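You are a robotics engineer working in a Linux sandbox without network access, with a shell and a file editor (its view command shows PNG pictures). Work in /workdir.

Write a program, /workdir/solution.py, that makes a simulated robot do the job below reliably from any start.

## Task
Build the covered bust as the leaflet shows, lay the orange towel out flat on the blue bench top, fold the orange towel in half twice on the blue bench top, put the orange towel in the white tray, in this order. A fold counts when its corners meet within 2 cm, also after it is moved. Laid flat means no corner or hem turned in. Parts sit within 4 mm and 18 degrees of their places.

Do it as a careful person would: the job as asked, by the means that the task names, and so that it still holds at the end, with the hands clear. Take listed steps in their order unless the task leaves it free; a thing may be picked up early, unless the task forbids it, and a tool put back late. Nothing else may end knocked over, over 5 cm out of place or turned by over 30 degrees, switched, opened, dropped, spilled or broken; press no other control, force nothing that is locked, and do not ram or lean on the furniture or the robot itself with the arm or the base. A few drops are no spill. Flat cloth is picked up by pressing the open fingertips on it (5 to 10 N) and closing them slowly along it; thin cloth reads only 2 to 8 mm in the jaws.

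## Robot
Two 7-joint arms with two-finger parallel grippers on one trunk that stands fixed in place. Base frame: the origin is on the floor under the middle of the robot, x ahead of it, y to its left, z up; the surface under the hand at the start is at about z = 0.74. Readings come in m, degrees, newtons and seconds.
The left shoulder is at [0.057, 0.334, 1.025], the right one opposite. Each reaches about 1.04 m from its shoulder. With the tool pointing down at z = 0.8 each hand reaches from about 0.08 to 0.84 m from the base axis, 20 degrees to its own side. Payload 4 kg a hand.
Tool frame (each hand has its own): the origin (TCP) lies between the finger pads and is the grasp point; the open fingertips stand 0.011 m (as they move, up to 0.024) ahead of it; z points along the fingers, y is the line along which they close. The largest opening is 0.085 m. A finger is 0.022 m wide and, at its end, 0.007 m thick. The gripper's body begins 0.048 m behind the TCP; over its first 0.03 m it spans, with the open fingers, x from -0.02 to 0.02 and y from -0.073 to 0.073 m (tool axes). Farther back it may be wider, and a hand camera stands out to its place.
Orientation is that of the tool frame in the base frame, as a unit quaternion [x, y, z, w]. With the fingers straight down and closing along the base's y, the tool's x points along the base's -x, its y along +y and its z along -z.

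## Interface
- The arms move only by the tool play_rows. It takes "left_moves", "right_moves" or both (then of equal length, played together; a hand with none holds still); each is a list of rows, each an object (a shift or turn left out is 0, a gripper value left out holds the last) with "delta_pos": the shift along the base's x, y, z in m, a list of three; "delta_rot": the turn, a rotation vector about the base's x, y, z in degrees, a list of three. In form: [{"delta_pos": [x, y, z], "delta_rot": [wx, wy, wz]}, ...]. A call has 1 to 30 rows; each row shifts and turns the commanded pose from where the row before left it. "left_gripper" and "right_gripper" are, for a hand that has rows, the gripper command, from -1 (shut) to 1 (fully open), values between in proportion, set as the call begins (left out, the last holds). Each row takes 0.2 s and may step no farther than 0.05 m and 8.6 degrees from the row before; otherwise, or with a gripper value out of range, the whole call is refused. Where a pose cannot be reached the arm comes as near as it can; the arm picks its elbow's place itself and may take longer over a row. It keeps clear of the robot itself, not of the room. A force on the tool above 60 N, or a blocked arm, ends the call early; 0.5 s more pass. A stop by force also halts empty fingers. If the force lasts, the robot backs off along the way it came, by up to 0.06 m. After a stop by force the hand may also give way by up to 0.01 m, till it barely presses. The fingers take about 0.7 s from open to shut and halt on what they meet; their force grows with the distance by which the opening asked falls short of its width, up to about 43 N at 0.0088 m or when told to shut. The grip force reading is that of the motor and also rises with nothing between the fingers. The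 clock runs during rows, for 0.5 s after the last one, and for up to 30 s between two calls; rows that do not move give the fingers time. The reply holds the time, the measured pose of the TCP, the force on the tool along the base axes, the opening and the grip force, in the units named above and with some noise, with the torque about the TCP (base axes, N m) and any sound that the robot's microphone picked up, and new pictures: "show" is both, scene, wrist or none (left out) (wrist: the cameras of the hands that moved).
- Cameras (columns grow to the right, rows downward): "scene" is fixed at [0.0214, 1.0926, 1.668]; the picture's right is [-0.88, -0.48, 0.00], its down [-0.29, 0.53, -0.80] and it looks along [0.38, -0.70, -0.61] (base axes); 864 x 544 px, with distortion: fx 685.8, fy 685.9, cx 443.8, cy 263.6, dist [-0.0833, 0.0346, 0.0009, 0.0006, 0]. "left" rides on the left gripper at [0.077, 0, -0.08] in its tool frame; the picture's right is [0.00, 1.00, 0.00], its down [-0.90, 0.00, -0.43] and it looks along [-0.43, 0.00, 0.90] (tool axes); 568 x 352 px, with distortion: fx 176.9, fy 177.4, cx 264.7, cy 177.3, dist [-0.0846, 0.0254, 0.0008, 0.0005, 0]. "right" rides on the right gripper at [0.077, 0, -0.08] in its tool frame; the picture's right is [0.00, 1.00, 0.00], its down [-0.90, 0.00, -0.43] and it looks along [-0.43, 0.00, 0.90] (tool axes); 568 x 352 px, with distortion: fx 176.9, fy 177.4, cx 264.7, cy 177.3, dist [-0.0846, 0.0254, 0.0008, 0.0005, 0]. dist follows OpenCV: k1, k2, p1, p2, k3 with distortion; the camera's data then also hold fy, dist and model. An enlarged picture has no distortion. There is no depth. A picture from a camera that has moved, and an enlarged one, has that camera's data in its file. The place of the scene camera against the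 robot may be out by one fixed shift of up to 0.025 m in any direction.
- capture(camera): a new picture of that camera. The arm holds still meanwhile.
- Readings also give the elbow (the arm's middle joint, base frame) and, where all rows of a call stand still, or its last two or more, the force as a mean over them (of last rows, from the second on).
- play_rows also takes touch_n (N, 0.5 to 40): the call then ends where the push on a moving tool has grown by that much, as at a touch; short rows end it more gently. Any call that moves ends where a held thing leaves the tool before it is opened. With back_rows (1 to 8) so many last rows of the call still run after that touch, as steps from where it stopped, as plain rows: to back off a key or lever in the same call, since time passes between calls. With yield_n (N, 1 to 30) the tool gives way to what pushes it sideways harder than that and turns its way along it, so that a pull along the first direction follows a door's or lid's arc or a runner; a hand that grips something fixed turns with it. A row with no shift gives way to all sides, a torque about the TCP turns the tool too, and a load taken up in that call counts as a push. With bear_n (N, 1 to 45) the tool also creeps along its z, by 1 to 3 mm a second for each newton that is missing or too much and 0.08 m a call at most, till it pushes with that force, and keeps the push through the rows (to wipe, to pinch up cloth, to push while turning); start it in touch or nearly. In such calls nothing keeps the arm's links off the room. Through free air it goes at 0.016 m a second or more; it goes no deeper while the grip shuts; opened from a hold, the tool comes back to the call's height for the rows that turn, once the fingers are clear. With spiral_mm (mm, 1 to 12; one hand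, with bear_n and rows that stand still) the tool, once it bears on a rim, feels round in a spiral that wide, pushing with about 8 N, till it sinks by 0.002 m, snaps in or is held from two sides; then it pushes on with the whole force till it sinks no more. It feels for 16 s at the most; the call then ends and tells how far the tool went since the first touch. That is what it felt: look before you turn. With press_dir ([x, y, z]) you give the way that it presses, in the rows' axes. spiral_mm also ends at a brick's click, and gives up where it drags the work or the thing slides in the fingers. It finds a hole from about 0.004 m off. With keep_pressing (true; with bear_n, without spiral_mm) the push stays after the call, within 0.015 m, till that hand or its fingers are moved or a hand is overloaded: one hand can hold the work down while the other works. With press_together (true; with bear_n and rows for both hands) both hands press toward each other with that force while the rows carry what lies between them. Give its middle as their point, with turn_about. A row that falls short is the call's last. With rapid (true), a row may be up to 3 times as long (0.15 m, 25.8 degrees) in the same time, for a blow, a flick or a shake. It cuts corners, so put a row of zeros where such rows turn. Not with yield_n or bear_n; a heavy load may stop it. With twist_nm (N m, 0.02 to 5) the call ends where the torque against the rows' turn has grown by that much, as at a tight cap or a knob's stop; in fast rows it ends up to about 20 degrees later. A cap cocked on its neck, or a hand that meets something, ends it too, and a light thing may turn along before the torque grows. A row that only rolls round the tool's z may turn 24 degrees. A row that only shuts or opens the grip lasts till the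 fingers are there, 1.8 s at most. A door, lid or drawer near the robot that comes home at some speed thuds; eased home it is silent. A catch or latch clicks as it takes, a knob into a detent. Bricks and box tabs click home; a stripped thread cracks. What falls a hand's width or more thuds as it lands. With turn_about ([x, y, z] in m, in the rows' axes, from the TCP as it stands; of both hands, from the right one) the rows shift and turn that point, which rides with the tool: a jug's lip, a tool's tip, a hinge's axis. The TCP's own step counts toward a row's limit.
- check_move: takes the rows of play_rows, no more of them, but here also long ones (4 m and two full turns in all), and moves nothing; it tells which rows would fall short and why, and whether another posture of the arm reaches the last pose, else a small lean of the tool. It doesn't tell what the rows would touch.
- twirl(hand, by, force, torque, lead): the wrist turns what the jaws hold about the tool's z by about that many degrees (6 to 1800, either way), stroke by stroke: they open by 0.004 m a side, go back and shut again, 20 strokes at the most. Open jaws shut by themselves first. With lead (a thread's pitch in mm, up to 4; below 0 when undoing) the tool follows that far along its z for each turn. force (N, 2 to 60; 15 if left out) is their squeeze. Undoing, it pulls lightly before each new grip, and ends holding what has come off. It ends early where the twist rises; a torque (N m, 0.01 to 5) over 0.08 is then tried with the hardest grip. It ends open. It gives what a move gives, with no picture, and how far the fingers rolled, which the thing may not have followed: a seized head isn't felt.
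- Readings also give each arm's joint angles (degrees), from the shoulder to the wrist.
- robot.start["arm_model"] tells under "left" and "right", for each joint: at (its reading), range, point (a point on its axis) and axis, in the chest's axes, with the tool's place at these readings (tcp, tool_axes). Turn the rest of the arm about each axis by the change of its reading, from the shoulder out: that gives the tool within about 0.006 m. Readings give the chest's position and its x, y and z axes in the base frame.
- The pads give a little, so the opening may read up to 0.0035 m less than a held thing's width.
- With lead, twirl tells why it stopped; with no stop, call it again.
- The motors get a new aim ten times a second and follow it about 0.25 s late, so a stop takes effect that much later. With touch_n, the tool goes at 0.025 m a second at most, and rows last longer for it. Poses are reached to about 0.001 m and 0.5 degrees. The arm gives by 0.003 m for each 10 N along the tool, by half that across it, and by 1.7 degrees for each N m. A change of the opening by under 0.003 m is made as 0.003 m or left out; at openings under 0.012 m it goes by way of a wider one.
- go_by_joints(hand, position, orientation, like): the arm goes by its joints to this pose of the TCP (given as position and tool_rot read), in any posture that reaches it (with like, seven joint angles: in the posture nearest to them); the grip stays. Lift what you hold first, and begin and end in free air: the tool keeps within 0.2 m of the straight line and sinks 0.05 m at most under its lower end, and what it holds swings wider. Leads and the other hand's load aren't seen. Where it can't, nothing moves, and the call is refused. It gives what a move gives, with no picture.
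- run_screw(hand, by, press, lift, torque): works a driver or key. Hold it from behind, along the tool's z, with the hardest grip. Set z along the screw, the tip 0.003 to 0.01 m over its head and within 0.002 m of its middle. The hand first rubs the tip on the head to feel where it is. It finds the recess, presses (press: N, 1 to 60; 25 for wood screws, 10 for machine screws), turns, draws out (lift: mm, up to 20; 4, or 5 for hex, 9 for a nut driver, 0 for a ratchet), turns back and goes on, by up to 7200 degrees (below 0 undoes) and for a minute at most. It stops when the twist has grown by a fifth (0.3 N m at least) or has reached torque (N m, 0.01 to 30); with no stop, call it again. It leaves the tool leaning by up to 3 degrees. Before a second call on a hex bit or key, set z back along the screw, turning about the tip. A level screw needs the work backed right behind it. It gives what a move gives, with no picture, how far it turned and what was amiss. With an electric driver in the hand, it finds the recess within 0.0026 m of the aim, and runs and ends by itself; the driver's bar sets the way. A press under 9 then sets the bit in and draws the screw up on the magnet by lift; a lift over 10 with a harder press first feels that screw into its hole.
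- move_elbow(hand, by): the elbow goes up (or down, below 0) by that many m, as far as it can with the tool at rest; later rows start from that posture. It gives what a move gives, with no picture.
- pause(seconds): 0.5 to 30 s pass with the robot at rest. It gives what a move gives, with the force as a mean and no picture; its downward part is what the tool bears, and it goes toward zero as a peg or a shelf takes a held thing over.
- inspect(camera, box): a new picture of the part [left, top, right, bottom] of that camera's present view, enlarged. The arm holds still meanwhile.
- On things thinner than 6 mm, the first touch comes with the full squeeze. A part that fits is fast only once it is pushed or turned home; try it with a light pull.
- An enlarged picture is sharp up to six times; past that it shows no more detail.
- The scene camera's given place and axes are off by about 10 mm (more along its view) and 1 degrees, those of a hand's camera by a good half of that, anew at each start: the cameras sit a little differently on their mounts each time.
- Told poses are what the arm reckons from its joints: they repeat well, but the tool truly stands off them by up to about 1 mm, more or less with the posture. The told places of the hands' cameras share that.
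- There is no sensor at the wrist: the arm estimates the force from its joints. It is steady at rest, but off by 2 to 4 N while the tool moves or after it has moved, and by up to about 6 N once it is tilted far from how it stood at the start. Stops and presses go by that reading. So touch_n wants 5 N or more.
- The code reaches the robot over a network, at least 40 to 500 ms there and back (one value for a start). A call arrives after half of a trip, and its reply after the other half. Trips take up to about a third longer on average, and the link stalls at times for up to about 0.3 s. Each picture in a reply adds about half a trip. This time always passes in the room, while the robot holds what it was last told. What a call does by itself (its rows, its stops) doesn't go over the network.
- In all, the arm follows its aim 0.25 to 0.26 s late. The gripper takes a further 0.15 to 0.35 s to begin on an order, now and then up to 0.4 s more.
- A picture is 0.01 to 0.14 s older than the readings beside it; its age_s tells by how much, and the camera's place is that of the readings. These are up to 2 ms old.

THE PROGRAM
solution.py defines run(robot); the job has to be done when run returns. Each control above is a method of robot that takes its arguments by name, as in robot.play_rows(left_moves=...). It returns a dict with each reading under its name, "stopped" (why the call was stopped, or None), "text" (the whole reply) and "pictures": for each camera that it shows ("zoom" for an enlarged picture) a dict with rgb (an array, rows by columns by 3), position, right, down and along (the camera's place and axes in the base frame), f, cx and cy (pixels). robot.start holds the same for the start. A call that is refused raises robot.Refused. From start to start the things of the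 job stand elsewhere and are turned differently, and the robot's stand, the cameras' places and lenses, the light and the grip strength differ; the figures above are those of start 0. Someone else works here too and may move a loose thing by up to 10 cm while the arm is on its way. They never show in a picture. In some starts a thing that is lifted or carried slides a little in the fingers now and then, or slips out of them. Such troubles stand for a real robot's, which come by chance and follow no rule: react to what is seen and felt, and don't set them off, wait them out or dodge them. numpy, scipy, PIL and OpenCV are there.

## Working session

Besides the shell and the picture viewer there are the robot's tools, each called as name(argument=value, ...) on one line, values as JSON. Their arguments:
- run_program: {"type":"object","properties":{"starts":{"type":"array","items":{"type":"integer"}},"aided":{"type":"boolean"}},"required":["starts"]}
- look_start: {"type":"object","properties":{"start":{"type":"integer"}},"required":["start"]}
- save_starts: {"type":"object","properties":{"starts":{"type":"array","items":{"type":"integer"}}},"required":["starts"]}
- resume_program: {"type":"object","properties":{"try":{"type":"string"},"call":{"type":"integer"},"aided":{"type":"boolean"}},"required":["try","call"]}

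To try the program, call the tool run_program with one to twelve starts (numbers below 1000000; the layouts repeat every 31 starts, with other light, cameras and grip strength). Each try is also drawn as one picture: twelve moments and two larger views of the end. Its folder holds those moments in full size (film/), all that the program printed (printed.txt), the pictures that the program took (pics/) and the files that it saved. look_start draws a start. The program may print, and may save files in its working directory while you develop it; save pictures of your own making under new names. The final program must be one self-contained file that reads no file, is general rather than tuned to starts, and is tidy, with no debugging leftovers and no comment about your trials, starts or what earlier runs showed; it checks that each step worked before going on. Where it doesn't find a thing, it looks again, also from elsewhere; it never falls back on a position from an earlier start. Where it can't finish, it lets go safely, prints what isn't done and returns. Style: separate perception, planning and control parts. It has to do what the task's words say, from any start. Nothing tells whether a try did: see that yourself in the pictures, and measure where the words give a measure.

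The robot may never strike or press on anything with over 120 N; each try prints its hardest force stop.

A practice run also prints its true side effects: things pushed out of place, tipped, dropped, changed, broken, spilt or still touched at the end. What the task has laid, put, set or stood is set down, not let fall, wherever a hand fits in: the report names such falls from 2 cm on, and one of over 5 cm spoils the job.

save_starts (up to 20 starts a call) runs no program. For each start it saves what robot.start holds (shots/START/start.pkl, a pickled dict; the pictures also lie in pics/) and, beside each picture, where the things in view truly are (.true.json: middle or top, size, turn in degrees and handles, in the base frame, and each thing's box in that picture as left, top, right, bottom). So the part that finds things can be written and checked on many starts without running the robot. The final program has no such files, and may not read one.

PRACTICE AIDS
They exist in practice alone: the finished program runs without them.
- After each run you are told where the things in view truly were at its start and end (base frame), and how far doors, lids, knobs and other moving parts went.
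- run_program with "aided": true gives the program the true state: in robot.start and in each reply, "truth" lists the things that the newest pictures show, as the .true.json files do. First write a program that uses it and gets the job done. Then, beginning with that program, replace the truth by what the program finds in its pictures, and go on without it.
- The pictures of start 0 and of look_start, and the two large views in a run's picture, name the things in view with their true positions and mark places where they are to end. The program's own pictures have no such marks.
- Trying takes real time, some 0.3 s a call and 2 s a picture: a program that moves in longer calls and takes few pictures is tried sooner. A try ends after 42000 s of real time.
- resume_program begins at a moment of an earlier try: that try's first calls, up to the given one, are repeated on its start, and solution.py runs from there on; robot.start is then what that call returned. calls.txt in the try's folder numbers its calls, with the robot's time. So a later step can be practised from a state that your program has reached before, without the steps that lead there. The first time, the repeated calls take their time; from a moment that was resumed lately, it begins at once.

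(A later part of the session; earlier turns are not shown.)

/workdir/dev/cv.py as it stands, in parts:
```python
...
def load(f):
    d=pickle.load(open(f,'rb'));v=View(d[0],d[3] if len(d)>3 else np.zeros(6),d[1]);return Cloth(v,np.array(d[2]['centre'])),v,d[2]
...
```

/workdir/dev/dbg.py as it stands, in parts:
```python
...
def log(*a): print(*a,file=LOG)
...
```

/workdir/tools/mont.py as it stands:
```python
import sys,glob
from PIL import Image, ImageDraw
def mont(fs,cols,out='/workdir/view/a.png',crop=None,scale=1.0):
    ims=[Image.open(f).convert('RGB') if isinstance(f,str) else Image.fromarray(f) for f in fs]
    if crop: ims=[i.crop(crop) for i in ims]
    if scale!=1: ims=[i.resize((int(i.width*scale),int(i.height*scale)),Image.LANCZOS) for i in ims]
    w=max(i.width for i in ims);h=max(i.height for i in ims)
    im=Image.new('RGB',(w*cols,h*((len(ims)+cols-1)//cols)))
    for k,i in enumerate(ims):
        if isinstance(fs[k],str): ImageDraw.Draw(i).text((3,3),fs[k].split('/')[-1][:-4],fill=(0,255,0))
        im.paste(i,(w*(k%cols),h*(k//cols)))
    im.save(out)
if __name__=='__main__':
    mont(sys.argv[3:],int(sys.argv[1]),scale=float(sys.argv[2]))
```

```bash
cd /workdir; ls runs/057_start3; cat runs/057_start3/printed.txt | head; sed -n 55,90p runs/057_start3/calls.txt | cut -c1-250; cat src/40_plan.py
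```

```text
calls.txt
film
film.png
log.txt
pics
printed.txt
solution.py
Traceback (most recent call last):
  File "solution.py", line 2060, in run
    S,A,P=setup(robot);A.go_home();T=Towel(P)
          ~~~~~^^^^^^^
  File "solution.py", line 2056, in setup
    if bust: Bust(P).build()
55 35.3 s inspect
56 35.5 s inspect
57 35.6 s inspect
58 38.5 s play_rows
59 49.4 s play_rows
60 49.5 s inspect
61 52.0 s play_rows
62 52.1 s inspect
63 57.5 s play_rows
64 59.4 s play_rows
65 61.6 s play_rows
66 70.2 s go_by_joints
67 71.8 s go_by_joints
68 75.5 s play_rows
69 75.7 s inspect
70 78.2 s play_rows
71 78.3 s inspect
72 83.4 s play_rows
73 85.2 s play_rows
74 87.3 s play_rows
75 94.5 s go_by_joints
76 95.3 s go_by_joints
77 99.1 s play_rows
78 99.2 s inspect
79 101.7 s play_rows
80 101.8 s inspect
81 107.0 s play_rows
82 109.0 s play_rows
83 109.1 s inspect
84 111.3 s play_rows
85 113.0 s play_rows
86 114.8 s play_rows
87 120.4 s play_rows
88 120.5 s inspect
89 121.6 s play_rows
90 122.6 s play_rows
# ======================================================================================
# Planning: reach, clearance, viewpoints and routes
# ======================================================================================
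# A waypoint is (position, attitude). Obstacles are upright columns, rows of [x, y, radius, top].

SHOULDER = {"left": np.array([0.058, 0.334, 1.025]), "right": np.array([0.058, -0.334, 1.025])}
UPPER_ARM, FOREARM, WRIST_TO_TOOL = 0.421, 0.314, 0.3095
FINGERTIP = 0.022


def unwound(hand, position, attitude):
    """The same attitude, with its yaw taken from the one turn that the wrist can roll through."""
    middle = heading(position - SHOULDER[hand]) + SIDE[hand] * 170
    return np.r_[middle + wrap(attitude[0] - middle), attitude[1:]]


def reachable(hand, position, attitude):
    """Whether the waypoint suits the arm's length and the wrist's bend and roll, with the elbow up."""
    along = tool_rotation(attitude).apply(UP)
    wrist = position - along * WRIST_TO_TOOL - SHOULDER[hand]
    span, outward = np.linalg.norm(wrist), unit(wrist)
    if not 0.27 < span < 0.728:
        return False
    ahead = (span ** 2 + FOREARM ** 2 - UPPER_ARM ** 2) / (2 * span * FOREARM)
    forearm = ahead * outward - np.sqrt(1 - ahead ** 2) * unit(UP - outward[2] * outward)
    roll = SIDE[hand] * (attitude[0] - heading(position - SHOULDER[hand]))
    return forearm @ along > -0.36 and 15 < roll < 310


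def leaned_to_reach(hand, position, attitude):
    """The waypoint, with the fingers leaned away from the shoulder as far as the arm's length asks."""
    outward = np.r_[0, unit((position - SHOULDER[hand])[:2])]
    leans = [attitude + lean * outward for lean in range(0, 60, 3)]
    return position, next((lean for lean in leans if reachable(hand, position, lean)), attitude)


def hand_balls(opening):
    """The hand, as balls [x, y, z, radius] in the tool frame."""
    half = opening / 2
    side = np.array([[0, half + 0.002, 0.008, 0.012], [0, half + 0.005, -0.015, 0.012],
                     [0, half + 0.018, -0.035, 0.018], [0, 0.052, -0.06, 0.022],
                     [0.082, 0.008, -0.09, 0.026], [0.055, 0.02, -0.165, 0.03]])
    trunk = [[0, 0, -0.085, 0.04], [0, 0, -0.13, 0.045], [0, 0, -0.18, 0.048], [0, 0, -0.24, 0.05], [0, 0, -0.31, 0.055]]
    return np.vstack([side, side * [1, -1, 1, 1], trunk])


def columns_of(thing, pose, level=0.0):
    """Columns that enclose a thing."""
    balls = thing.solid.balls
    centres = placed(balls[:, :3], pose, level)
    if thing is HEAD:
        return np.c_[centres[:, :2], balls[:, 3], centres[:, 2] + balls[:, 3]]
    if thing is NECK:
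        return np.c_[placed([[-0.002, 0, 0], [0.014, 0, 0]], pose)[:, :2], [0.02, 0.019], BENCH_Z + level + np.array([0.048, 0.064])]
    body = [*pose[:2], np.linalg.norm(balls[:, :2], axis=1).max() + 0.002, centres[:, 2].max()]
    return np.array([body, [*pose[:2], 0.014 if thing is COVER else 0.004, body[3] + 0.022]])


def clearance(waypoint, balls, columns):
    """The least gap between the obstacles and these balls of the tool frame."""
    centres = waypoint[0] + tool_rotation(waypoint[1]).apply(balls[:, :3])
    beside = np.linalg.norm(centres[:, None, :2] - columns[:, :2], axis=2) - columns[:, 2]
    above = centres[:, None, 2] - columns[:, 3]
    return (np.hypot(np.maximum(beside, 0), np.maximum(above, 0)) - balls[:, 3:]).min(initial=1.0)


def route(hand, start, goal, balls, columns):
    """Waypoints up, across and down to the goal, at the least height that clears the obstacles."""
    shares = np.linspace(0, 1, 2 + int(np.linalg.norm((goal[0] - start[0])[:2]) / 0.02 + abs(goal[1] - start[1])[0] / 15))
    needed = min(0.015, *(clearance(end, balls, columns) - 0.002 for end in (start, goal)))
    for height in np.arange(max(start[0][2], goal[0][2]), 1.15, 0.015):
        path = [leaned_to_reach(hand, np.r_[(start[0] + share * (goal[0] - start[0]))[:2], height],
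                                start[1] + share * (goal[1] - start[1])) for share in shares]
        if min(clearance(waypoint, balls, columns) for waypoint in path) >= needed:
            break
    return [path[0], path[len(path) // 2], path[-1], goal]


def viewpoint(target, attitude, distance, lean=0.0):
    """The waypoint from which the hand's camera sees the target at that distance, so far off the tool's axis."""
    sight = np.array([-np.sin(np.radians(lean)), 0, np.cos(np.radians(lean))])
    attitude = np.r_[attitude, 0.0, 0.0][:3]
    return target - tool_rotation(attitude).apply(CAMERA_PLACE + sight * distance), attitude


def best_viewpoint(hand, target, offset, near_yaw, columns):
    """A waypoint that puts the camera about at that offset from the target, with a clear sight of it."""
    options = []
    for yaw in SIDE[hand] * np.arange(30, 300, 15):
        for lean, back in product(range(0, 50, 10), (0, 0.04, 0.08, 0.14, 0.2)):
            outward = unit((target - SHOULDER[hand])[:2])
            attitude = np.r_[yaw, lean * outward]
            camera = target + offset - np.r_[back * outward, 0]
            x, y, z = tool_rotation(attitude).inv().apply(target - camera)
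            askew = max(abs(np.degrees(np.arctan2(-x, z)) - 10) - 12, 0) + max(abs(np.degrees(np.arctan2(y, z))) - 15, 0)
            options.append((abs(yaw - near_yaw) / 10 + lean / 5 + 2 * askew + 400 * back,
                            camera - tool_rotation(attitude).apply(CAMERA_PLACE), attitude))
    for _, position, attitude in sorted(options, key=lambda option: option[0]):
        if reachable(hand, position, attitude) and clearance((position, attitude), hand_balls(0.085), columns) > 0.015:
            return position, attitude
    return None


# ======================================================================================
# Planning: grasps of the bust's parts and the cover
# ======================================================================================

STAND_PEG = -0.0218
# point: of the tool, in the thing's frame; seat: where the thing's origin ends, along the stand's nose and up;
# peg: the height of the peg or step that it goes over
Hold = namedtuple("Hold", "point width opening turns seat peg")
HOLDS = {
    PLINTH: Hold([0, 0, 0.026], 0.046, 0.066, range(0, 360, 90), (STAND_PEG, 0.020), 0.014),
    NECK: Hold([0.0062, 0, 0.034], 0.0372, 0.058, (0, 180), (STAND_PEG, 0.042), 0.020),
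    HEAD: Hold([0.005, 0, 0.030], 0.040, 0.060, (0, 180), (STAND_PEG + 0.0137, 0.090), 0.016),
    COVER: Hold([0, 0, 0.174], 0.027, 0.060, range(0, 360, 15), (0, 0.014), 0.006),
}


def seat_pose(thing, stand):
    along, level = HOLDS[thing].seat
    return np.r_[stand[:2] + along * direction(stand[2]), stand[2]], level


def hand_on(hand, thing, grasp, pose, level=0.0):
    """The waypoint of a hand that has that grasp (an attitude in the thing's frame) of a thing at that pose."""
    position = placed(HOLDS[thing].point, pose, level)
    return position, unwound(hand, position, np.r_[grasp[0] + pose[2], turned(grasp[1:], pose[2])])


def choose_grasp(hand, thing, pose, goal, level, rise, columns):
    """The grasp with which the hand is best clear and within reach where it takes the thing and where it sets it.

    Returns the grasp, the goal with the yaw that suits it, and the gap that is left.
    """
    balls, best = hand_balls(HOLDS[thing].opening), (-np.inf, None, None, -1.0)
    goal_yaws = {360: [0], 90: [0, 90, 180, 270], 0: range(0, 360, 30)}[thing.period]
    for turn, pitch, roll in product(HOLDS[thing].turns, (0, 12, -12, 24, -24), (0, 6, -6) if thing.period else (0,)):
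        grasp = np.r_[turn, turned([pitch, roll], turn)]
        taking = hand_on(hand, thing, grasp, pose)
        if not reachable(hand, taking[0] + 0.03 * UP, taking[1]):
            continue
        gap_taking = clearance(taking, balls, columns)
        for extra in goal_yaws:
            setting = hand_on(hand, thing, grasp, goal + [0, 0, extra], level)
            if reachable(hand, setting[0] + rise * UP, setting[1]):
                gap = min(gap_taking, clearance(setting, balls, columns))
                score = 1000 * min(gap, 0.02) - abs(pitch) / 6 - abs(roll) - abs(setting[1][0] - taking[1][0]) / 100
                if score > best[0]:
                    best = score, grasp, goal + [0, 0, extra], gap
    return best[1:]


def probe_offsets():
    """Offsets (along and across the fingers' width) at which to feel for a peg, the likeliest first."""
    offsets = 0.0022 * np.array([(i + j / 2, 0.866 * j) for i in range(-5, 6) for j in range(-3, 4)])
    odds = np.linalg.norm(offsets / [0.007, 0.005], axis=1)
    return offsets[np.argsort(odds)][:np.sum(odds < 1)]


def free_spots(plan, columns):
    """Spots in front of the left arm with room round them, the roomiest first."""
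    spots = np.array(list(product(np.arange(0.4, 0.68, 0.03), np.arange(0.0, 0.62, 0.03))))
    gaps = (np.linalg.norm(spots[:, None] - columns[:, :2], axis=2) - columns[:, 2]).min(axis=1, initial=1.0)
    return spots[np.argsort(-np.minimum(gaps, plan.room(spots) + 0.03))]


def grasps_of_fallen(points):
    """Firm grasps (waypoint, width, flaw) with level jaws of a thing with these points on its surface."""
    middle, grasps = points.mean(axis=0), []
    pads = np.array(list(product(np.arange(-0.04, 0.041, 0.005), np.arange(-0.05, 0.03, 0.005))))
    for yaw, pitch in product(range(0, 180, 10), range(-60, 61, 12)):
        attitude = np.r_[yaw, pitch * direction(yaw)]
        tool = tool_rotation(attitude)
        local = tool.inv().apply(points - middle)
        beside, ahead = (local[:, ::2] - pads[:, None]).transpose(2, 0, 1)
        outside = np.maximum(np.abs(beside) - 0.011, ahead - FINGERTIP)
        for pad, edge, depth in zip(pads, outside, ahead):
            firm, loose = local[edge < -0.002], local[edge < 0.003]
            if len(firm) < 12 or depth.min() < -0.04:
                continue
            touches = [np.average(firm, axis=0, weights=np.exp(side * firm[:, 1] / 0.0007)) for side in (1, -1)]
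            width = np.ptp(firm[:, 1])
            slope, skew = np.ptp(loose[:, 1]) - width, np.linalg.norm((touches[0] - touches[1])[::2])
            if 0.006 < width < 0.064 and slope < 0.004 and skew < 0.002 + 0.2 * width:
                centre = np.mean(touches, axis=0)
                position = middle + tool.apply([pad[0], centre[1], pad[1]])
                flaw = 2 * slope + skew + 0.15 * np.linalg.norm(centre)
                grasps += [((position, attitude + [turn, 0, 0]), width, flaw) for turn in (0, 180)]
    return sorted(grasps, key=lambda grasp: grasp[2])


def over_bench(waypoint, opening):
    """Whether fingertips, knuckles and camera stay above the bench."""
    tips = [[x, side * (opening / 2 + 0.007), FINGERTIP + 0.002, 0.001] for x in (-0.011, 0.011) for side in (1, -1)]
    balls = np.vstack([tips, hand_balls(opening) + [0, 0, 0, 0.002]])
    balls = balls[(balls[:, 2] > FINGERTIP) | (balls[:, 2] < -0.02)]
    return (waypoint[0][2] + tool_rotation(waypoint[1]).apply(balls[:, :3])[:, 2] - balls[:, 3]).min() > BENCH_Z


def righting_moves(hand, thing, rotation, shift, spot, columns):
    """Moves (taking, setting, width) that stand a fallen part up on the spot, or else lay it there the handy way round."""
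    def handy(waypoint, opening):
        return (over_bench(waypoint, opening) and reachable(hand, waypoint[0] + 0.06 * UP, waypoint[1])
                and np.linalg.norm(waypoint[1][1:]) < 65 and clearance(waypoint, hand_balls(opening), columns) > 0.004)

    surface = thing.solid.surface()
    grasps = [((position, unwound(hand, position, attitude)), width)
              for (position, attitude), width, _ in grasps_of_fallen(rotation.apply(surface) + shift)]
    grasps = [(taking, width) for taking, width in grasps if handy(taking, width + 0.018)]
    turn = heading(SHOULDER[hand][:2] - spot) - heading(rotation.apply(UP))
    upright = [(Rotation.from_euler("z", yaw, degrees=True), BENCH_Z) for yaw in range(0, 360, 30)]
    lying = [(Rotation.from_euler("z", turn, degrees=True) * rotation, BENCH_Z - rotation.apply(surface)[:, 2].min())]
    for goals in (upright, lying):
        for taking, width in grasps:
            settings = []
            for goal, height in goals:
                change = goal * rotation.inv()
                position = change.apply(taking[0] - shift) + np.r_[spot, height]
                attitude = unwound(hand, position, tool_attitude(change * tool_rotation(taking[1]), 0))
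                if np.linalg.norm(attitude[1:]) > 65:
                    break
                if handy((position, attitude), width + 0.018):
                    settings.append((position, attitude))
            if settings:
                yield taking, min(settings, key=lambda end: np.linalg.norm((end[1] - taking[1]) * [0.3, 1, 1])), width
```

View /workdir/runs/057_start3/film.png

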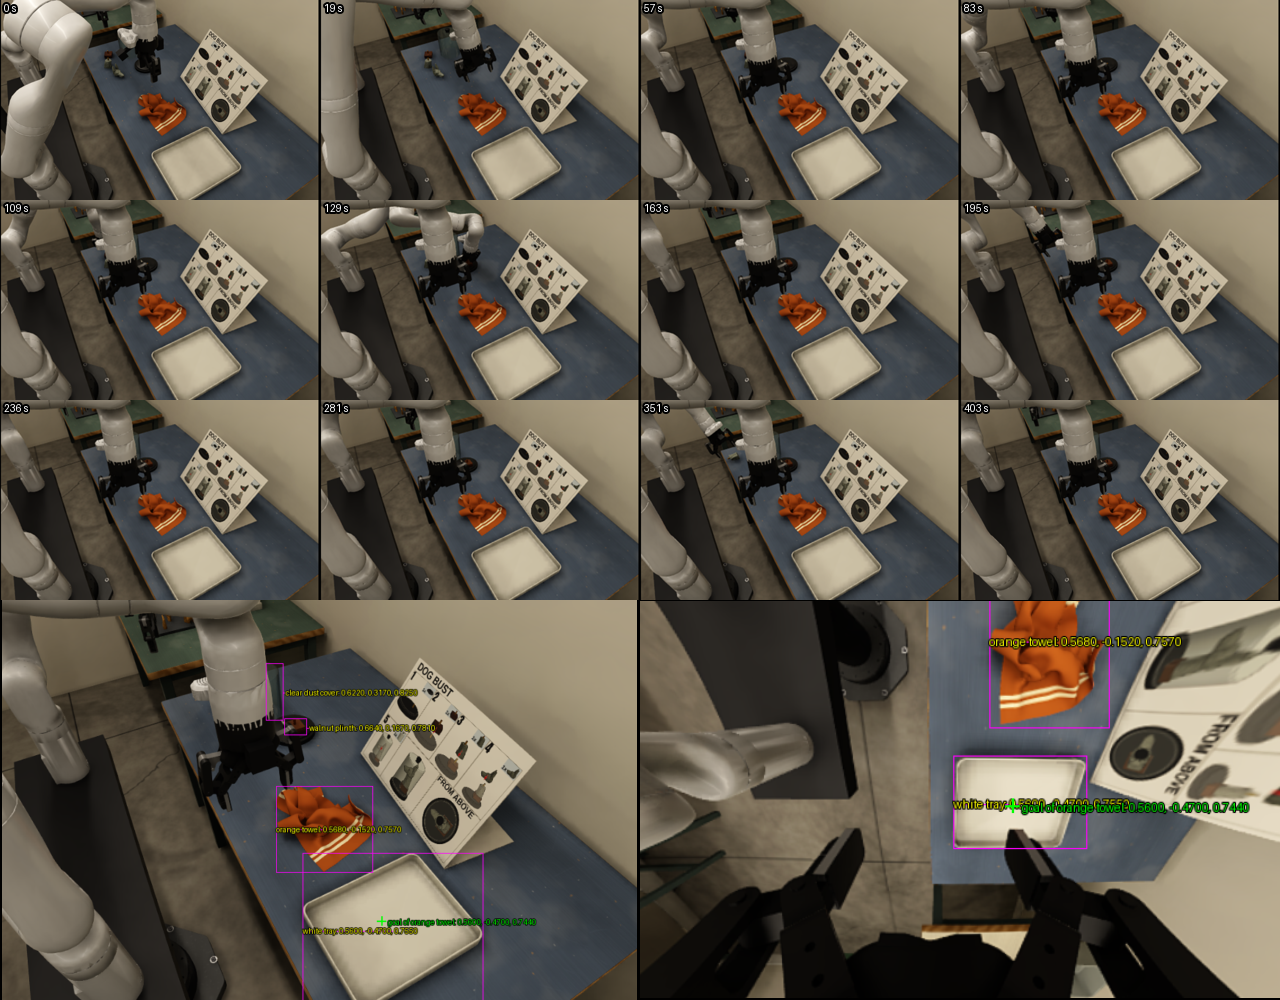

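```bash
cd /workdir; grep -h "passed its limit\|blocked" runs/0[3-9]*/log.txt | cut -c1-150; grep -l "passed its limit\|blocked" runs/*/log.txt; ls runs/057_start3/pics | head -80; cat dev/runv.py; ls dev tools
```

```text
  STOP 1043.1 stopped in row 10 (left hand): the force on the tool passed its limit at 77 N (the readings are from after the stop)
  STOP 59.4 stopped in row 7 (left hand): the force on the tool passed its limit at 96 N (the readings are from after the stop)
  STOP 85.2 stopped in row 6 (left hand): the force on the tool passed its limit at 159 N (the readings are from after the stop)
runs/019_start3/log.txt
runs/057_start16/log.txt
runs/057_start3/log.txt
000_left.json
000_left.png
000_right.json
000_right.png
000_scene.json
000_scene.png
007_zoom.json
007_zoom.png
008_zoom.json
008_zoom.png
009_zoom.json
009_zoom.png
010_zoom.json
010_zoom.png
011_zoom.json
011_zoom.png
012_zoom.json
012_zoom.png
013_zoom.json
013_zoom.png
014_zoom.json
014_zoom.png
016_zoom.json
016_zoom.png
017_zoom.json
017_zoom.png
018_zoom.json
018_zoom.png
019_zoom.json
019_zoom.png
020_zoom.json
020_zoom.png
021_zoom.json
021_zoom.png
022_zoom.json
022_zoom.png
023_zoom.json
023_zoom.png
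026_zoom.json
026_zoom.png
027_zoom.json
027_zoom.png
028_zoom.json
028_zoom.png
029_zoom.json
029_zoom.png
030_zoom.json
030_zoom.png
031_zoom.json
031_zoom.png
032_zoom.json
032_zoom.png
033_zoom.json
033_zoom.png
036_zoom.json
036_zoom.png
037_zoom.json
037_zoom.png
038_zoom.json
038_zoom.png
039_zoom.json
039_zoom.png
040_zoom.json
040_zoom.png
041_zoom.json
041_zoom.png
042_zoom.json
042_zoom.png
043_zoom.json
043_zoom.png
045_zoom.json
045_zoom.png
046_zoom.json
046_zoom.png
047_zoom.json
047_zoom.png
048_zoom.json
048_zoom.png
049_zoom.json
049_zoom.png
import sys,json,glob,os,pickle;sys.path[:0]=['/workdir/dev','/workdir/tools']
import sol
sol.debug=lambda *a,**k:None
from sol import *
from mont import mont
from PIL import Image
def pic(f):
    j=json.load(open(f[:-4]+'.json'));j['rgb']=np.array(Image.open(f).convert('RGB'))
    for k in('position','right','down','along'): j[k]=np.array(j[k])
    return j
class Run:
    def __init__(s,d):
        s.d=d='/workdir/runs/'+d;s.files=sorted(glob.glob(d+'/pics/*_zoom.png'))
        c=d+'/cal.pkl'
        if not os.path.exists(c):
            P=[pic(f) for f in s.files[:48]];S={h:[P[8*i+4*k:8*i+4*k+4] for i in range(6)] for k,h in enumerate(SIDE)}
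            pickle.dump(({h:fit_mount(S[h]) for h in SIDE},{h:find_bench_tone(sum(S[h],[])) for h in SIDE}),open(c,'wb'))
        s.mount,s.tone=pickle.load(open(c,'rb'))
    def view(s,n,h='left'): return View(pic(f'{s.d}/pics/{n:03d}_zoom.png'),s.mount[h],s.tone[h])
    def survey(s): return [View(pic(f),s.mount[h],s.tone[h]) for i,f in enumerate(s.files[:48]) for h in [list(SIDE)[i//4%2]]]
dev:
b1.py
b2.py
b3.py
c1.py
c2.py
c3.py
cal.py
cv.py
cz.py
d1.py
dbg.py
e1.py
e10.py
e11.py
e2.py
e3.py
e4.py
e5.py
e6.py
e7.py
e8.py
e9.py
lib0.py
model.py
model2.py
runv.py
sol.py
sol_old.py
src_v1
state.pkl
stats.py
surv.py
t1.py
t10.py
t11.py
t12.py
t13.py
t2.py
t3.py
t4.py
t5.py
t6.py
t7.py
t8.py
t9.py
tl.py
variant.txt
x.py

tools:
brief.py
ed.py
f2.py
final.py
last.sh
mont.py
tab.py
tab2.py
tlog.sh
v1.py
v2.py
v3.py
v4.py
xl.sh
xs.sh
```

```bash
cd /workdir; python3 - <<'E'
import json,pickle,numpy as np,glob
for f in glob.glob('shots/3/pics/*.true.json')[:3]:
    for t in json.load(open(f)) if isinstance(json.load(open(f)),list) else json.load(open(f)).get('things',[]): print(f[-22:],t['name'],t.get('centre',t.get('top')),t.get('size'),t.get('yaw'))
s=pickle.load(open('shots/3/start.pkl','rb'))
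print(s['arm_model']['left']); print(s['left_joint angles'],s['left_position'],s['left_elbow'])
E
grep -n "STOP" -A1 runs/019_start3/log.txt | head; grep -n "77 N" -B3 -A3 runs/057_start16/log.txt | cut -c1-250
```

```text
cs/000_scene.true.json walnut plinth [0.504, 0.395, 0.761] [0.046, 0.046, 0.042] -114.0
cs/000_scene.true.json grey bust neck [0.469, 0.294, 0.772] [0.052, 0.038, 0.064] 137.0
cs/000_scene.true.json grey bust head [0.494, 0.187, 0.773] [0.077, 0.041, 0.065] 116.0
cs/000_scene.true.json clear dust cover [0.636, 0.362, 0.825] [0.129, 0.129, 0.17] -97.0
cs/000_scene.true.json orange towel [0.568, -0.152, 0.757] None None
cs/000_scene.true.json blue bench top [0.72, -0.1, 0.74] [1.28, 0.7] -90.0
cs/000_scene.true.json white tray [0.56, -0.47, 0.744] [0.216, 0.266] -90.0
cs/000_scene.true.json bust stand [0.665, 0.19, 0.757] [0.136, 0.136, 0.034] -90.0
cs/000_scene.true.json white tray [0.56, -0.47, 0.755] [0.23, 0.28, 0.03] -90.0
cs/000_scene.true.json leaflet [0.859, -0.215, 0.873] [0.42, 0.193, 0.265] -96.0
cs/000_right.true.json walnut plinth [0.504, 0.395, 0.761] [0.046, 0.046, 0.042] -114.0
cs/000_right.true.json grey bust neck [0.469, 0.294, 0.772] [0.052, 0.038, 0.064] 137.0
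cs/000_right.true.json grey bust head [0.494, 0.187, 0.773] [0.077, 0.041, 0.065] 116.0
cs/000_right.true.json clear dust cover [0.636, 0.362, 0.825] [0.129, 0.129, 0.17] -97.0
cs/000_right.true.json orange towel [0.568, -0.152, 0.757] None None
cs/000_right.true.json blue bench top [0.72, -0.1, 0.74] [1.28, 0.7] -90.0
cs/000_right.true.json white tray [0.56, -0.47, 0.744] [0.216, 0.266] -90.0
cs/000_right.true.json bust stand [0.665, 0.19, 0.757] [0.136, 0.136, 0.034] -90.0
cs/000_right.true.json white tray [0.56, -0.47, 0.755] [0.23, 0.28, 0.03] -90.0
cs/000_right.true.json leaflet [0.859, -0.215, 0.873] [0.42, 0.193, 0.265] -96.0
ics/000_left.true.json walnut plinth [0.504, 0.395, 0.761] [0.046, 0.046, 0.042] -114.0
ics/000_left.true.json grey bust neck [0.469, 0.294, 0.772] [0.052, 0.038, 0.064] 137.0
ics/000_left.true.json grey bust head [0.494, 0.187, 0.773] [0.077, 0.041, 0.065] 116.0
ics/000_left.true.json clear dust cover [0.636, 0.362, 0.825] [0.129, 0.129, 0.17] -97.0
ics/000_left.true.json orange towel [0.568, -0.152, 0.757] None None
ics/000_left.true.json blue bench top [0.72, -0.1, 0.74] [1.28, 0.7] -90.0
ics/000_left.true.json white tray [0.56, -0.47, 0.744] [0.216, 0.266] -90.0
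ics/000_left.true.json bust stand [0.665, 0.19, 0.757] [0.136, 0.136, 0.034] -90.0
ics/000_left.true.json white tray [0.56, -0.47, 0.755] [0.23, 0.28, 0.03] -90.0
ics/000_left.true.json leaflet [0.859, -0.215, 0.873] [0.42, 0.193, 0.265] -96.0
{'at': [140.71, -47.27, 83.28, 89.25, 47.09, 95.38, 125.2], 'range': [[-175.0, 175.0], [-126.0, 126.0], [-175.0, 175.0], [2.0, 145.0], [-175.0, 175.0], [-117.0, 117.0], [-175.0, 175.0]], 'point': [[0.06, 0.33, -0.1284], [0.0634, 0.3258, 0.0], [0.187, 0.4188, 0.1428], [0.3028, 0.5145, 0.2902], [0.4189, 0.3429, 0.3146], [0.4796, 0.2568, 0.3246], [0.4795, 0.2564, 0.1572]], 'axis': [[0.0, 0.0, -1.0], [0.6333, -0.7739, 0.0], [0.5685, 0.4652, 0.6785], [0.5957, 0.3362, -0.7295], [0.5749, -0.8127, 0.0949], [0.8165, 0.5774, -0.0007], [0.0001, -0.0013, -1.0]], 'slides': [False, False, False, False, False, False, False], 'tcp': [0.4795, 0.2563, 0.0151], 'tool_axes': [[-1.0, -0.0012, -0.0001], [-0.0012, 1.0, -0.0013], [0.0001, -0.0013, -1.0]]}
[140.7, -47.3, 83.3, 89.2, 47.1, 95.4, 125.2] [0.4796, 0.2561, 1.0398] [0.3031, 0.5139, 1.3151]
4:  STOP 65.8 stopped in row 7 (right hand): the force on the tool changed by as much as was asked
5-#22 pinch right [-78.5   0.   -0. ] touch 3.1 t=72.1 p=[0.6464, -0.1902, 0.7699] F=[0.7, -1.1, 5.7] w=0.002 ff=41.6
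--
13:  STOP 197.9 stopped in row 1 (left hand): the arm was blocked (hand on the other arm)
14-lift False [11.6 26.7 -1.6] [-166.1   -1.3    6.1]
147-#494 t1025 stretched 0.246 | w 2.3 F [-1.7, -2.4, -2.1] j7 -128
148-#497 t1036 laid inward [ 1.  -0.1] outward (0, -1) False | w 4.3 F [12.6, 4.5, -2.7] j7 -123
149-#497 t1036 give up [0.0043, 0.0023] | w 4.3 F [12.6, 4.5, -2.7] j7 -123
150:  STOP 1043.1 stopped in row 10 (left hand): the force on the tool passed its limit at 77 N (the readings are from after the stop)
151-#500 t1043 trailed left False 0.002 | w 2.0 F [-0.2, 3.0, 3.5] j7 -118
152-#505 t1054 VIEW22 [[424, -155, 4], [555, -354, 1], [662, -7, 1], [394, -28, 12]] open 0.7 top 44 area 0.65 whole False misfit 75 sides [238.7 251.3 237.5 404.4]
153-#507 t1057 VIEW23 [[424, -155, 4], [555, -354, 1], [662, -7, 1], [394, -28, 12]] open 0.7 top 44 area 0.69 whole True misfit 48 sides [278.4 250.2 211.7 396.4]
```

```bash
cd /workdir; python3 tools/brief.py 057 0 7 8 11 13 14 15 16 17 | cut -c1-900; cat tools/brief.py; cat tools/last.sh; cat dev/variant.txt; cat tools/ed.py
```

```text
s0: 1:30 T 2:48 T 3:51 S 4:76 Lf 5:63 T 6:54 SLIP giveup T 7:38 Lf 8:74 Lf 9:99/7 F1 10:52/7P7 F2 11:30/40P40 T 12:42 T 13:50 Lf 14:41/37P25 L 15:44/40P16 giveup T 16:36 T 17:53 S 18:48 19:48 S 20:88 d1 21:95/17 i0 22:95/14 i1 23:96/16 d3 24:99/8 d0 25:100/5 F1 26:51/7P11 F2 27:26/9S18 stow 28:26/8S26 DONE
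s7: 1:31 T 2:50 Lf 3:97/6 F1 4:53/6P13 F2 5:28/19S38 T 6:39 SLIP miss 7:39 giveup T 8:33 T 9:47 T 10:64 T 11:51 T 12:60 T 13:55 L 14:78 S! giveup T 15:39 Lf 16:49 miss 17:49 S 18:86 d1 19:92/31 i3 20:83 S 21:79cut 22:79 Lf 23:87 d1 24:89/43 i2 25:92/43 i0 26:92/44 d2 27:92/41 i1 28:92/42 d3 29:93/57 L 30:88 d1 31:90/43 i2 32:95/8 i0 33:96/8 d2 34:98/10 d0 35:97/10 Lf 36:97/16 d2 37:99/13 i1 38:98/9 d0 39:100/10 d1 40:99/10 Lf 41:98/9 d2 42:99/10 i2 43:94/12 i0 44:97/8 d3 45:99/10 d1 46:98/9 Lf 47:99/15 d2 48:99/14 i1 49:98/13 d0 50:98/13 d1 51:99/12 Lf 52:99/7 F1 53:52/8P23 F2 54:29/25S51 T 55:28/20S80 Lf 56:37/35P48 T 57:28 S 58:31 miss 59:31 T 60:43 miss 61:42 miss FAIL
s8: 1:29 Lf 2:37 hover! 3:37 S 4:71 T 5:49 SLIP S! giveup T 6:37 miss 7:36 T 8:32 T 9:36 T 10:56 SLIP T! 11:22 T 12:38 T 13:52 giveup T 14:39 L 15:38 Lf 16:63 T 17:55 L 18:65 S 19:70 SLIP T! 20:50 T 21:34 miss 22:33 T 23:40 L 24:73 Lf 25:98/7 F1 26:51/15P26 L 27:55/7P34 T 28:45 Lf 29:95/30 d2 30:99/18 i0 31:99/15 i3 32:99/16 d0 33:100/4 F1 34:51/7P10 F2 35:27/16S25 T 36:56 T 37:58 L 38:72 Lf 39:97/7 F1 40:51/7P24 F2 41:30/48S74 T 42:41 T 43:30 miss 44:29 SLIP T! 45:13 T 46:48 Lf 47:98/11 d1 48:98/10 i1 49:98/8 F1 50:49/6P15 F2 51:26/4S18 stow 52:26/4S18 DONE
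s11: 1:29 Lf 2:40 miss 3:38 T 4:49 S 5:92/25 d3 6:95/40 i0 7:98/8 d1 8:99/5 F1 9:52/5P12 F2 10:27/11S15 stow 11:28/17S24 T 12:40/58P31 L 13:39/36P44 L 14:39/25P48 L 15:43 T 16:46 L 17:46 Lf 18:98/5 F1 19:52/7P8 F2 20:26/6S17 stow 21:26/6S19 DONE
s13: 1:28 miss 2:28 miss 3:28 T 4:47 Lf 5:79 Lf 6:93/22 d2 7:99/7 i1 8:99/5 d0 9:99/5 F1 10:52/6P26 F2 11:27/15S33 T 12:49 Lf 13:99/4 F1 14:53/17P38 miss 15:52/18P39 miss 16:52/19P39 T 17:45 L 18:85 Lf 19:99/11 d0 20:100/11 i1 21:100/5 F1 22:51/7P19 F2 23:26/4S17 stow 24:26/7S35 DONE
s14: 1:28 Lf 2:45 S 3:87 d3 4:87 d2 5:87 i0 6:87 i1 7:87 d0 8:89/10 Lf 9:100/4 F1 10:52/4P7 F2 11:26/5S18 stow 12:26/2S13 DONE
s15: 1:32 T 2:61 L 3:96/9 d2 4:100/4 F1 5:50/5P7 F2 6:27/5S16 stow 7:27/6S25 DONE
s16: 1:30 Sf! giveup T 2:45 T 3:43 miss 4:42 giveup T 5:42 L 6:52 T 7:52 L 8:73 Lf 9:97/51 d1 10:96/50 i2 11:92/17 d2 12:93/15 Lf 13:97/10 d2 14:100/5 F1 15:51/12P33 Lf 16:98/5 F1 17:52/8P9 F2 18:26/18S32 T 19:41 Lf 20:58 giveup T 21:45 Sf! giveup STOP T! 22:70cut 23:70 SLIP T! 24:38 miss 25:38 T 26:47 T 27:51 T 28:42 L 29:75 30:75 31:75 T 32:54 Lf 33:98/6 F1 34:52/6P16 F2 hover! 35:52/7P16 F3 36:26/9S23 stow 37:27/5S26 DONE
s17: 1:28 T 2:48 miss 3:47 miss 4:45 miss 5:45 T 6:49 Lf 7:88 d2 8:88 d0 9:89/4 d3 10:88 Lf 11:100/4 F1 12:52/5P11 F2 13:29/35S64 T 14:37 L 15:50/10P6 Lf 16:98/18 d2 17:100/21 i2 18:100/4 F1 19:49/11P17 Lf 20:100/6 F1 21:51/7P10 F2 22:28/33S65 T 23:48 Lf 24:98/14 d2 25:100/14 i2 26:100/8 d3 27:99/6 F1 28:51/11P9 Lf 29:64 Lf 30:82 SLIP T! 31:20 hover! 32:20 T 33:42 giveup T 34:38 Lf 35:80 S! giveup T 36:43 T 37:47 Lf 38:56 Lf 39:95/18 d2 40:97/14 i2 41:98/8 i3 42:98/8 d3 43:98/9 L 44:99/9 d2 45:100/4 F1 46:51/9P14 F2 47:28/16S52 miss 48:29/20S52 L 49:38 T 50:39 Lf 51:40 L 52:45 L 53:33 T 54:38 Sf 55:25 miss 56:25 miss 57:24 miss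 58:24 T 59:48 Lf 60:55 Lf FAIL
"""one-line story of the towel part: brief.py RUN starts..."""
import sys,re
for s in sys.argv[2:]:
    o=[];L=open(f'/workdir/runs/{sys.argv[1]}_start{s}/log.txt').read()
    for l in L.split('BUST DONE')[-1].split('\n'):
        l=l.split('| w')[0]
        if m:=re.search(r'VIEW(\d+).* open ([\d.]+) top \d+( SPREAD \d+| PAIRS \d+)?.*misfit (\w+)',l):
            a=float(m[2]);o.append(f"{m[1]}:{a*100:.0f}"+(f"/{m[4]}" if a>0.88 or m[3] else '')+(m[3][1]+m[3].split()[1] if m[3] else '')+('cut' if 'whole False' in l else ''))
        elif 'trailed' in l: o.append('T'+('' if 'True' in l else '!'))
        elif m:=re.search(r'laid inward \[\s*(\S+)\s+(\S+?)\s*\] outward \((\S+), (\S+)\) (\w+)',l):
            d=float(m[1])*float(m[3])+float(m[2])*float(m[4]);o.append(('L' if m[3]=='1' else 'S')+('f' if d>0 else '')+('' if m[5]=='True' else '!'))
        elif m:=re.search(r'dragged from side (\d)',l): o.append('d'+m[1])
        elif m:=re.search(r'ironed (\d)',l): o.append('i'+m[1])
        elif m:=re.search(r'FOLD (\d)',l): o.append('F'+m[1])
        elif 'pinched' in l and re.search(r'\), (0\.\d|1\.[0-4])\)',l): o.append('miss')
        else:
            for k,v in(('give up','giveup'),('left the tool','SLIP'),('towel moved','moved'),('hover short','hover!'),('not workable','unwork'),('regrasp','stow'),('DONE','DONE'),('did not','FAIL'),('STOP','STOP')):
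                if k in l: o.append(v);break
    print(f's{s}:',' '.join(o))
#!/bin/bash
# last.sh N COLS SCALE : logs and pictures of the last N runs
cd /workdir; ds=$(ls -d runs/* | tail -$1)
for d in $ds; do grep -v " [lr] \[\[\|^state\|site\|^True" $d/log.txt | sed 's/| w .*//; s/array//g; s/, /,/g; s/  */ /g; s/area.*misfit/misfit/' | cut -c1-170; done
[ -n "$2" ] && python3 tools/mont.py $2 $3 $(for d in $ds; do ls $d/x*.png; done)
3def sub(p,*pairs):
    p='/workdir/'+p;s=open(p).read()
    for a,b in pairs:
        if isinstance(a,tuple): i=s.index(a[0]);j=s.index(a[1],i) if a[1] else len(s);s=s[:i]+b+s[j:]
        else:
            assert a in s,a
            s=s.replace(a,b)
    open(p,'w').write(s)
```

```bash
cd /workdir; python3 - <<'E'
import re,glob,numpy as np
np.set_printoptions(linewidth=200)
for f in sorted(glob.glob('runs/05[7-9]*/log.txt')+glob.glob('runs/060*/log.txt')):
    for l in open(f):
        m=re.search(r'#(\d+) .*VIEW(\d+) (\[\[.*?\]\]).*top (\d+) SPREAD (\d+).*misfit (\w+) sides (\[.*\])',l)
        if m and int(m[5])<40:
            c=np.array(eval(m[3]));c=c[np.argsort(c[:,2])];d=c-np.r_[c[0,:2],0]
            print(f[5:-8],'#',m[1],'v',m[2],'top',m[4],'S',m[5],d.tolist(),m[6],m[7])
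E
```

```text
057_start0 # 618 v 27 top 15 S 18 [[0, 0, 1], [5, 6, 1], [2, 3, 2], [16, 9, 3]] 9 [186.8 140.4 187.4 133.2]
057_start0 # 633 v 28 top 31 S 26 [[0, 0, 5], [6, -6, 5], [0, -1, 7], [0, -25, 11]] 8 [136.3 182.  134.  194. ]
057_start11 # 283 v 10 top 21 S 15 [[0, 0, 1], [-4, 1, 2], [2, 12, 5], [-6, 0, 7]] 11 [193.5 145.7 187.5 132.6]
057_start11 # 296 v 11 top 24 S 24 [[0, 0, 1], [-4, 1, 2], [12, 17, 5], [-5, 0, 7]] 17 [195.2 149.2 186.4 132.4]
057_start11 # 466 v 20 top 16 S 17 [[0, 0, 1], [9, -3, 1], [-1, -8, 1], [9, 4, 8]] 6 [191.1 140.6 185.5 132.5]
057_start11 # 481 v 21 top 25 S 19 [[0, 0, 5], [-1, 0, 7], [2, 0, 8], [5, -17, 13]] 6 [140.8 184.  134.7 188.9]
057_start13 # 285 v 11 top 28 S 33 [[0, 0, 1], [-23, -17, 1], [-24, -14, 2], [-24, -22, 4]] 15 [189.4 149.  185.5 131.7]
057_start13 # 483 v 23 top 22 S 17 [[0, 0, 1], [-15, -8, 3], [-14, -3, 4], [-5, -8, 15]] 4 [188.5 134.8 185.7 135. ]
057_start13 # 498 v 24 top 29 S 35 [[0, 0, 5], [-8, 3, 9], [-11, 3, 10], [-12, -30, 19]] 7 [136.5 185.2 135.9 192.6]
057_start14 # 282 v 11 top 20 S 18 [[0, 0, 1], [-8, -7, 2], [-16, -7, 3], [-11, -4, 10]] 5 [189.9 139.2 189.  136.9]
057_start14 # 297 v 12 top 20 S 13 [[0, 0, 5], [-6, 6, 7], [-3, 9, 8], [-1, 8, 15]] 2 [137.3 187.1 135.7 191.2]
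057_start15 # 215 v 6 top 23 S 16 [[0, 0, 1], [-9, -11, 1], [-10, -3, 3], [-3, 1, 9]] 5 [190.1 138.5 186.8 136.6]
057_start15 # 230 v 7 top 35 S 25 [[0, 0, 5], [-8, -1, 7], [-3, 2, 9], [4, -21, 14]] 6 [141.8 184.8 135.2 191.1]
057_start16 # 420 v 18 top 24 S 32 [[0, 0, 1], [-18, -15, 3], [-2, -5, 3], [-15, -27, 9]] 18 [188.8 143.7 182.9 130.7]
057_start16 # 700 v 36 top 21 S 23 [[0, 0, 1], [-8, 2, 3], [-7, -7, 4], [9, 7, 14]] 9 [192.  145.8 186.7 130.2]
057_start16 # 715 v 37 top 25 S 26 [[0, 0, 5], [-6, 6, 9], [-3, 8, 11], [-1, -16, 21]] 5 [137.2 182.1 133.1 196.2]
057_start7 # 258 v 5 top 19 S 38 [[0, 0, 1], [-18, -14, 1], [-3, -38, 4], [2, -18, 6]] 19 [199.2 156.6 191.6 134.8]
057_start8 # 737 v 35 top 22 S 25 [[0, 0, 1], [7, 16, 1], [-7, 14, 3], [-6, -5, 4]] 16 [192.1 152.9 186.1 130.9]
057_start8 # 1011 v 51 top 18 S 18 [[0, 0, 1], [10, 7, 1], [0, 3, 2], [5, -2, 16]] 4 [183.8 137.1 187.8 137. ]
057_start8 # 1026 v 52 top 21 S 18 [[0, 0, 5], [5, -8, 5], [2, 1, 6], [-4, -4, 20]] 4 [137.1 188.9 135.3 187.6]
058_start17 # 27 v 2 top 23 S 18 [[0, 0, 2], [6, 14, 3], [-4, -1, 7], [0, 4, 10]] 9 [190.8 144.7 184.5 133.7]
```

```bash
cd /workdir; ls runs/058_start17; cat tools/mont.py; python3 tools/mont.py 5 0.9 runs/058_start17/x*.png; cut -c1-200 runs/058_start17/log.txt
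```

```text
calls.txt
film
film.png
log.txt
pics
printed.txt
solution.py
top01.pkl
top02.pkl
x01.png
x02.png
x03.png
x04.png
x05.png
import sys,glob
from PIL import Image, ImageDraw
def mont(fs,cols,out='/workdir/view/a.png',crop=None,scale=1.0):
    ims=[Image.open(f).convert('RGB') if isinstance(f,str) else Image.fromarray(f) for f in fs]
    if crop: ims=[i.crop(crop) for i in ims]
    if scale!=1: ims=[i.resize((int(i.width*scale),int(i.height*scale)),Image.LANCZOS) for i in ims]
    w=max(i.width for i in ims);h=max(i.height for i in ims)
    im=Image.new('RGB',(w*cols,h*((len(ims)+cols-1)//cols)))
    for k,i in enumerate(ims):
        if isinstance(fs[k],str): ImageDraw.Draw(i).text((3,3),fs[k].split('/')[-1][:-4],fill=(0,255,0))
        im.paste(i,(w*(k%cols),h*(k//cols)))
    im.save(out)
if __name__=='__main__':
    mont(sys.argv[3:],int(sys.argv[1]),scale=float(sys.argv[2]))
state /workdir/runs/057_start17/state.pkl
#4 t552 site (np.float64(0.315), np.float64(-0.02999999999999975)) | w 85.2 F [-1.4, -1.2, -0.9] j7 90
VARIANT 0
#6 t556 VIEW1 [[369, 160, 2], [370, 153, 1], [376, -222, 5], [368, -215, 7]] open 0.52 top 13 PAIRS 11 area 0.50 whole True misfit 5 sides [136.  377.6 136.  373.2]
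#15 t575 pinched [('right', array([-180.,    0.,    0.]), 5.3)] | w 85.2 F [0.4, -1.2, -0.4] j7 90
#16 pinched [[377, 145, 2], [378, 138, 1], [382, -209, 5], [375, -202, 7]] open 0.47 top 27 w 85.2 5.3
#18 up [[397, -35, 38], [399, -33, 34], [399, -49, 32], [391, -53, 39]] open 0.07 top 231 w 85.2 5.3
True
#21 edge [[267, 4, -120], [270, 2, -125], [254, 1, -127], [248, 10, -120]] open 0.07 top 73 w 85.2 4.8
True
#23 laid [[366, 24, 3], [360, 10, 2], [356, 10, 7], [360, 14, 9]] open 0.25 top 26 w 85.2 4.8
#27 t600 VIEW2 [[369, 24, 3], [363, 10, 2], [359, 9, 7], [363, 14, 10]] open 0.27 top 23 SPREAD 18 area 0.26 whole True misfit 9 sides [190.8 144.7 184.5 133.7]
```

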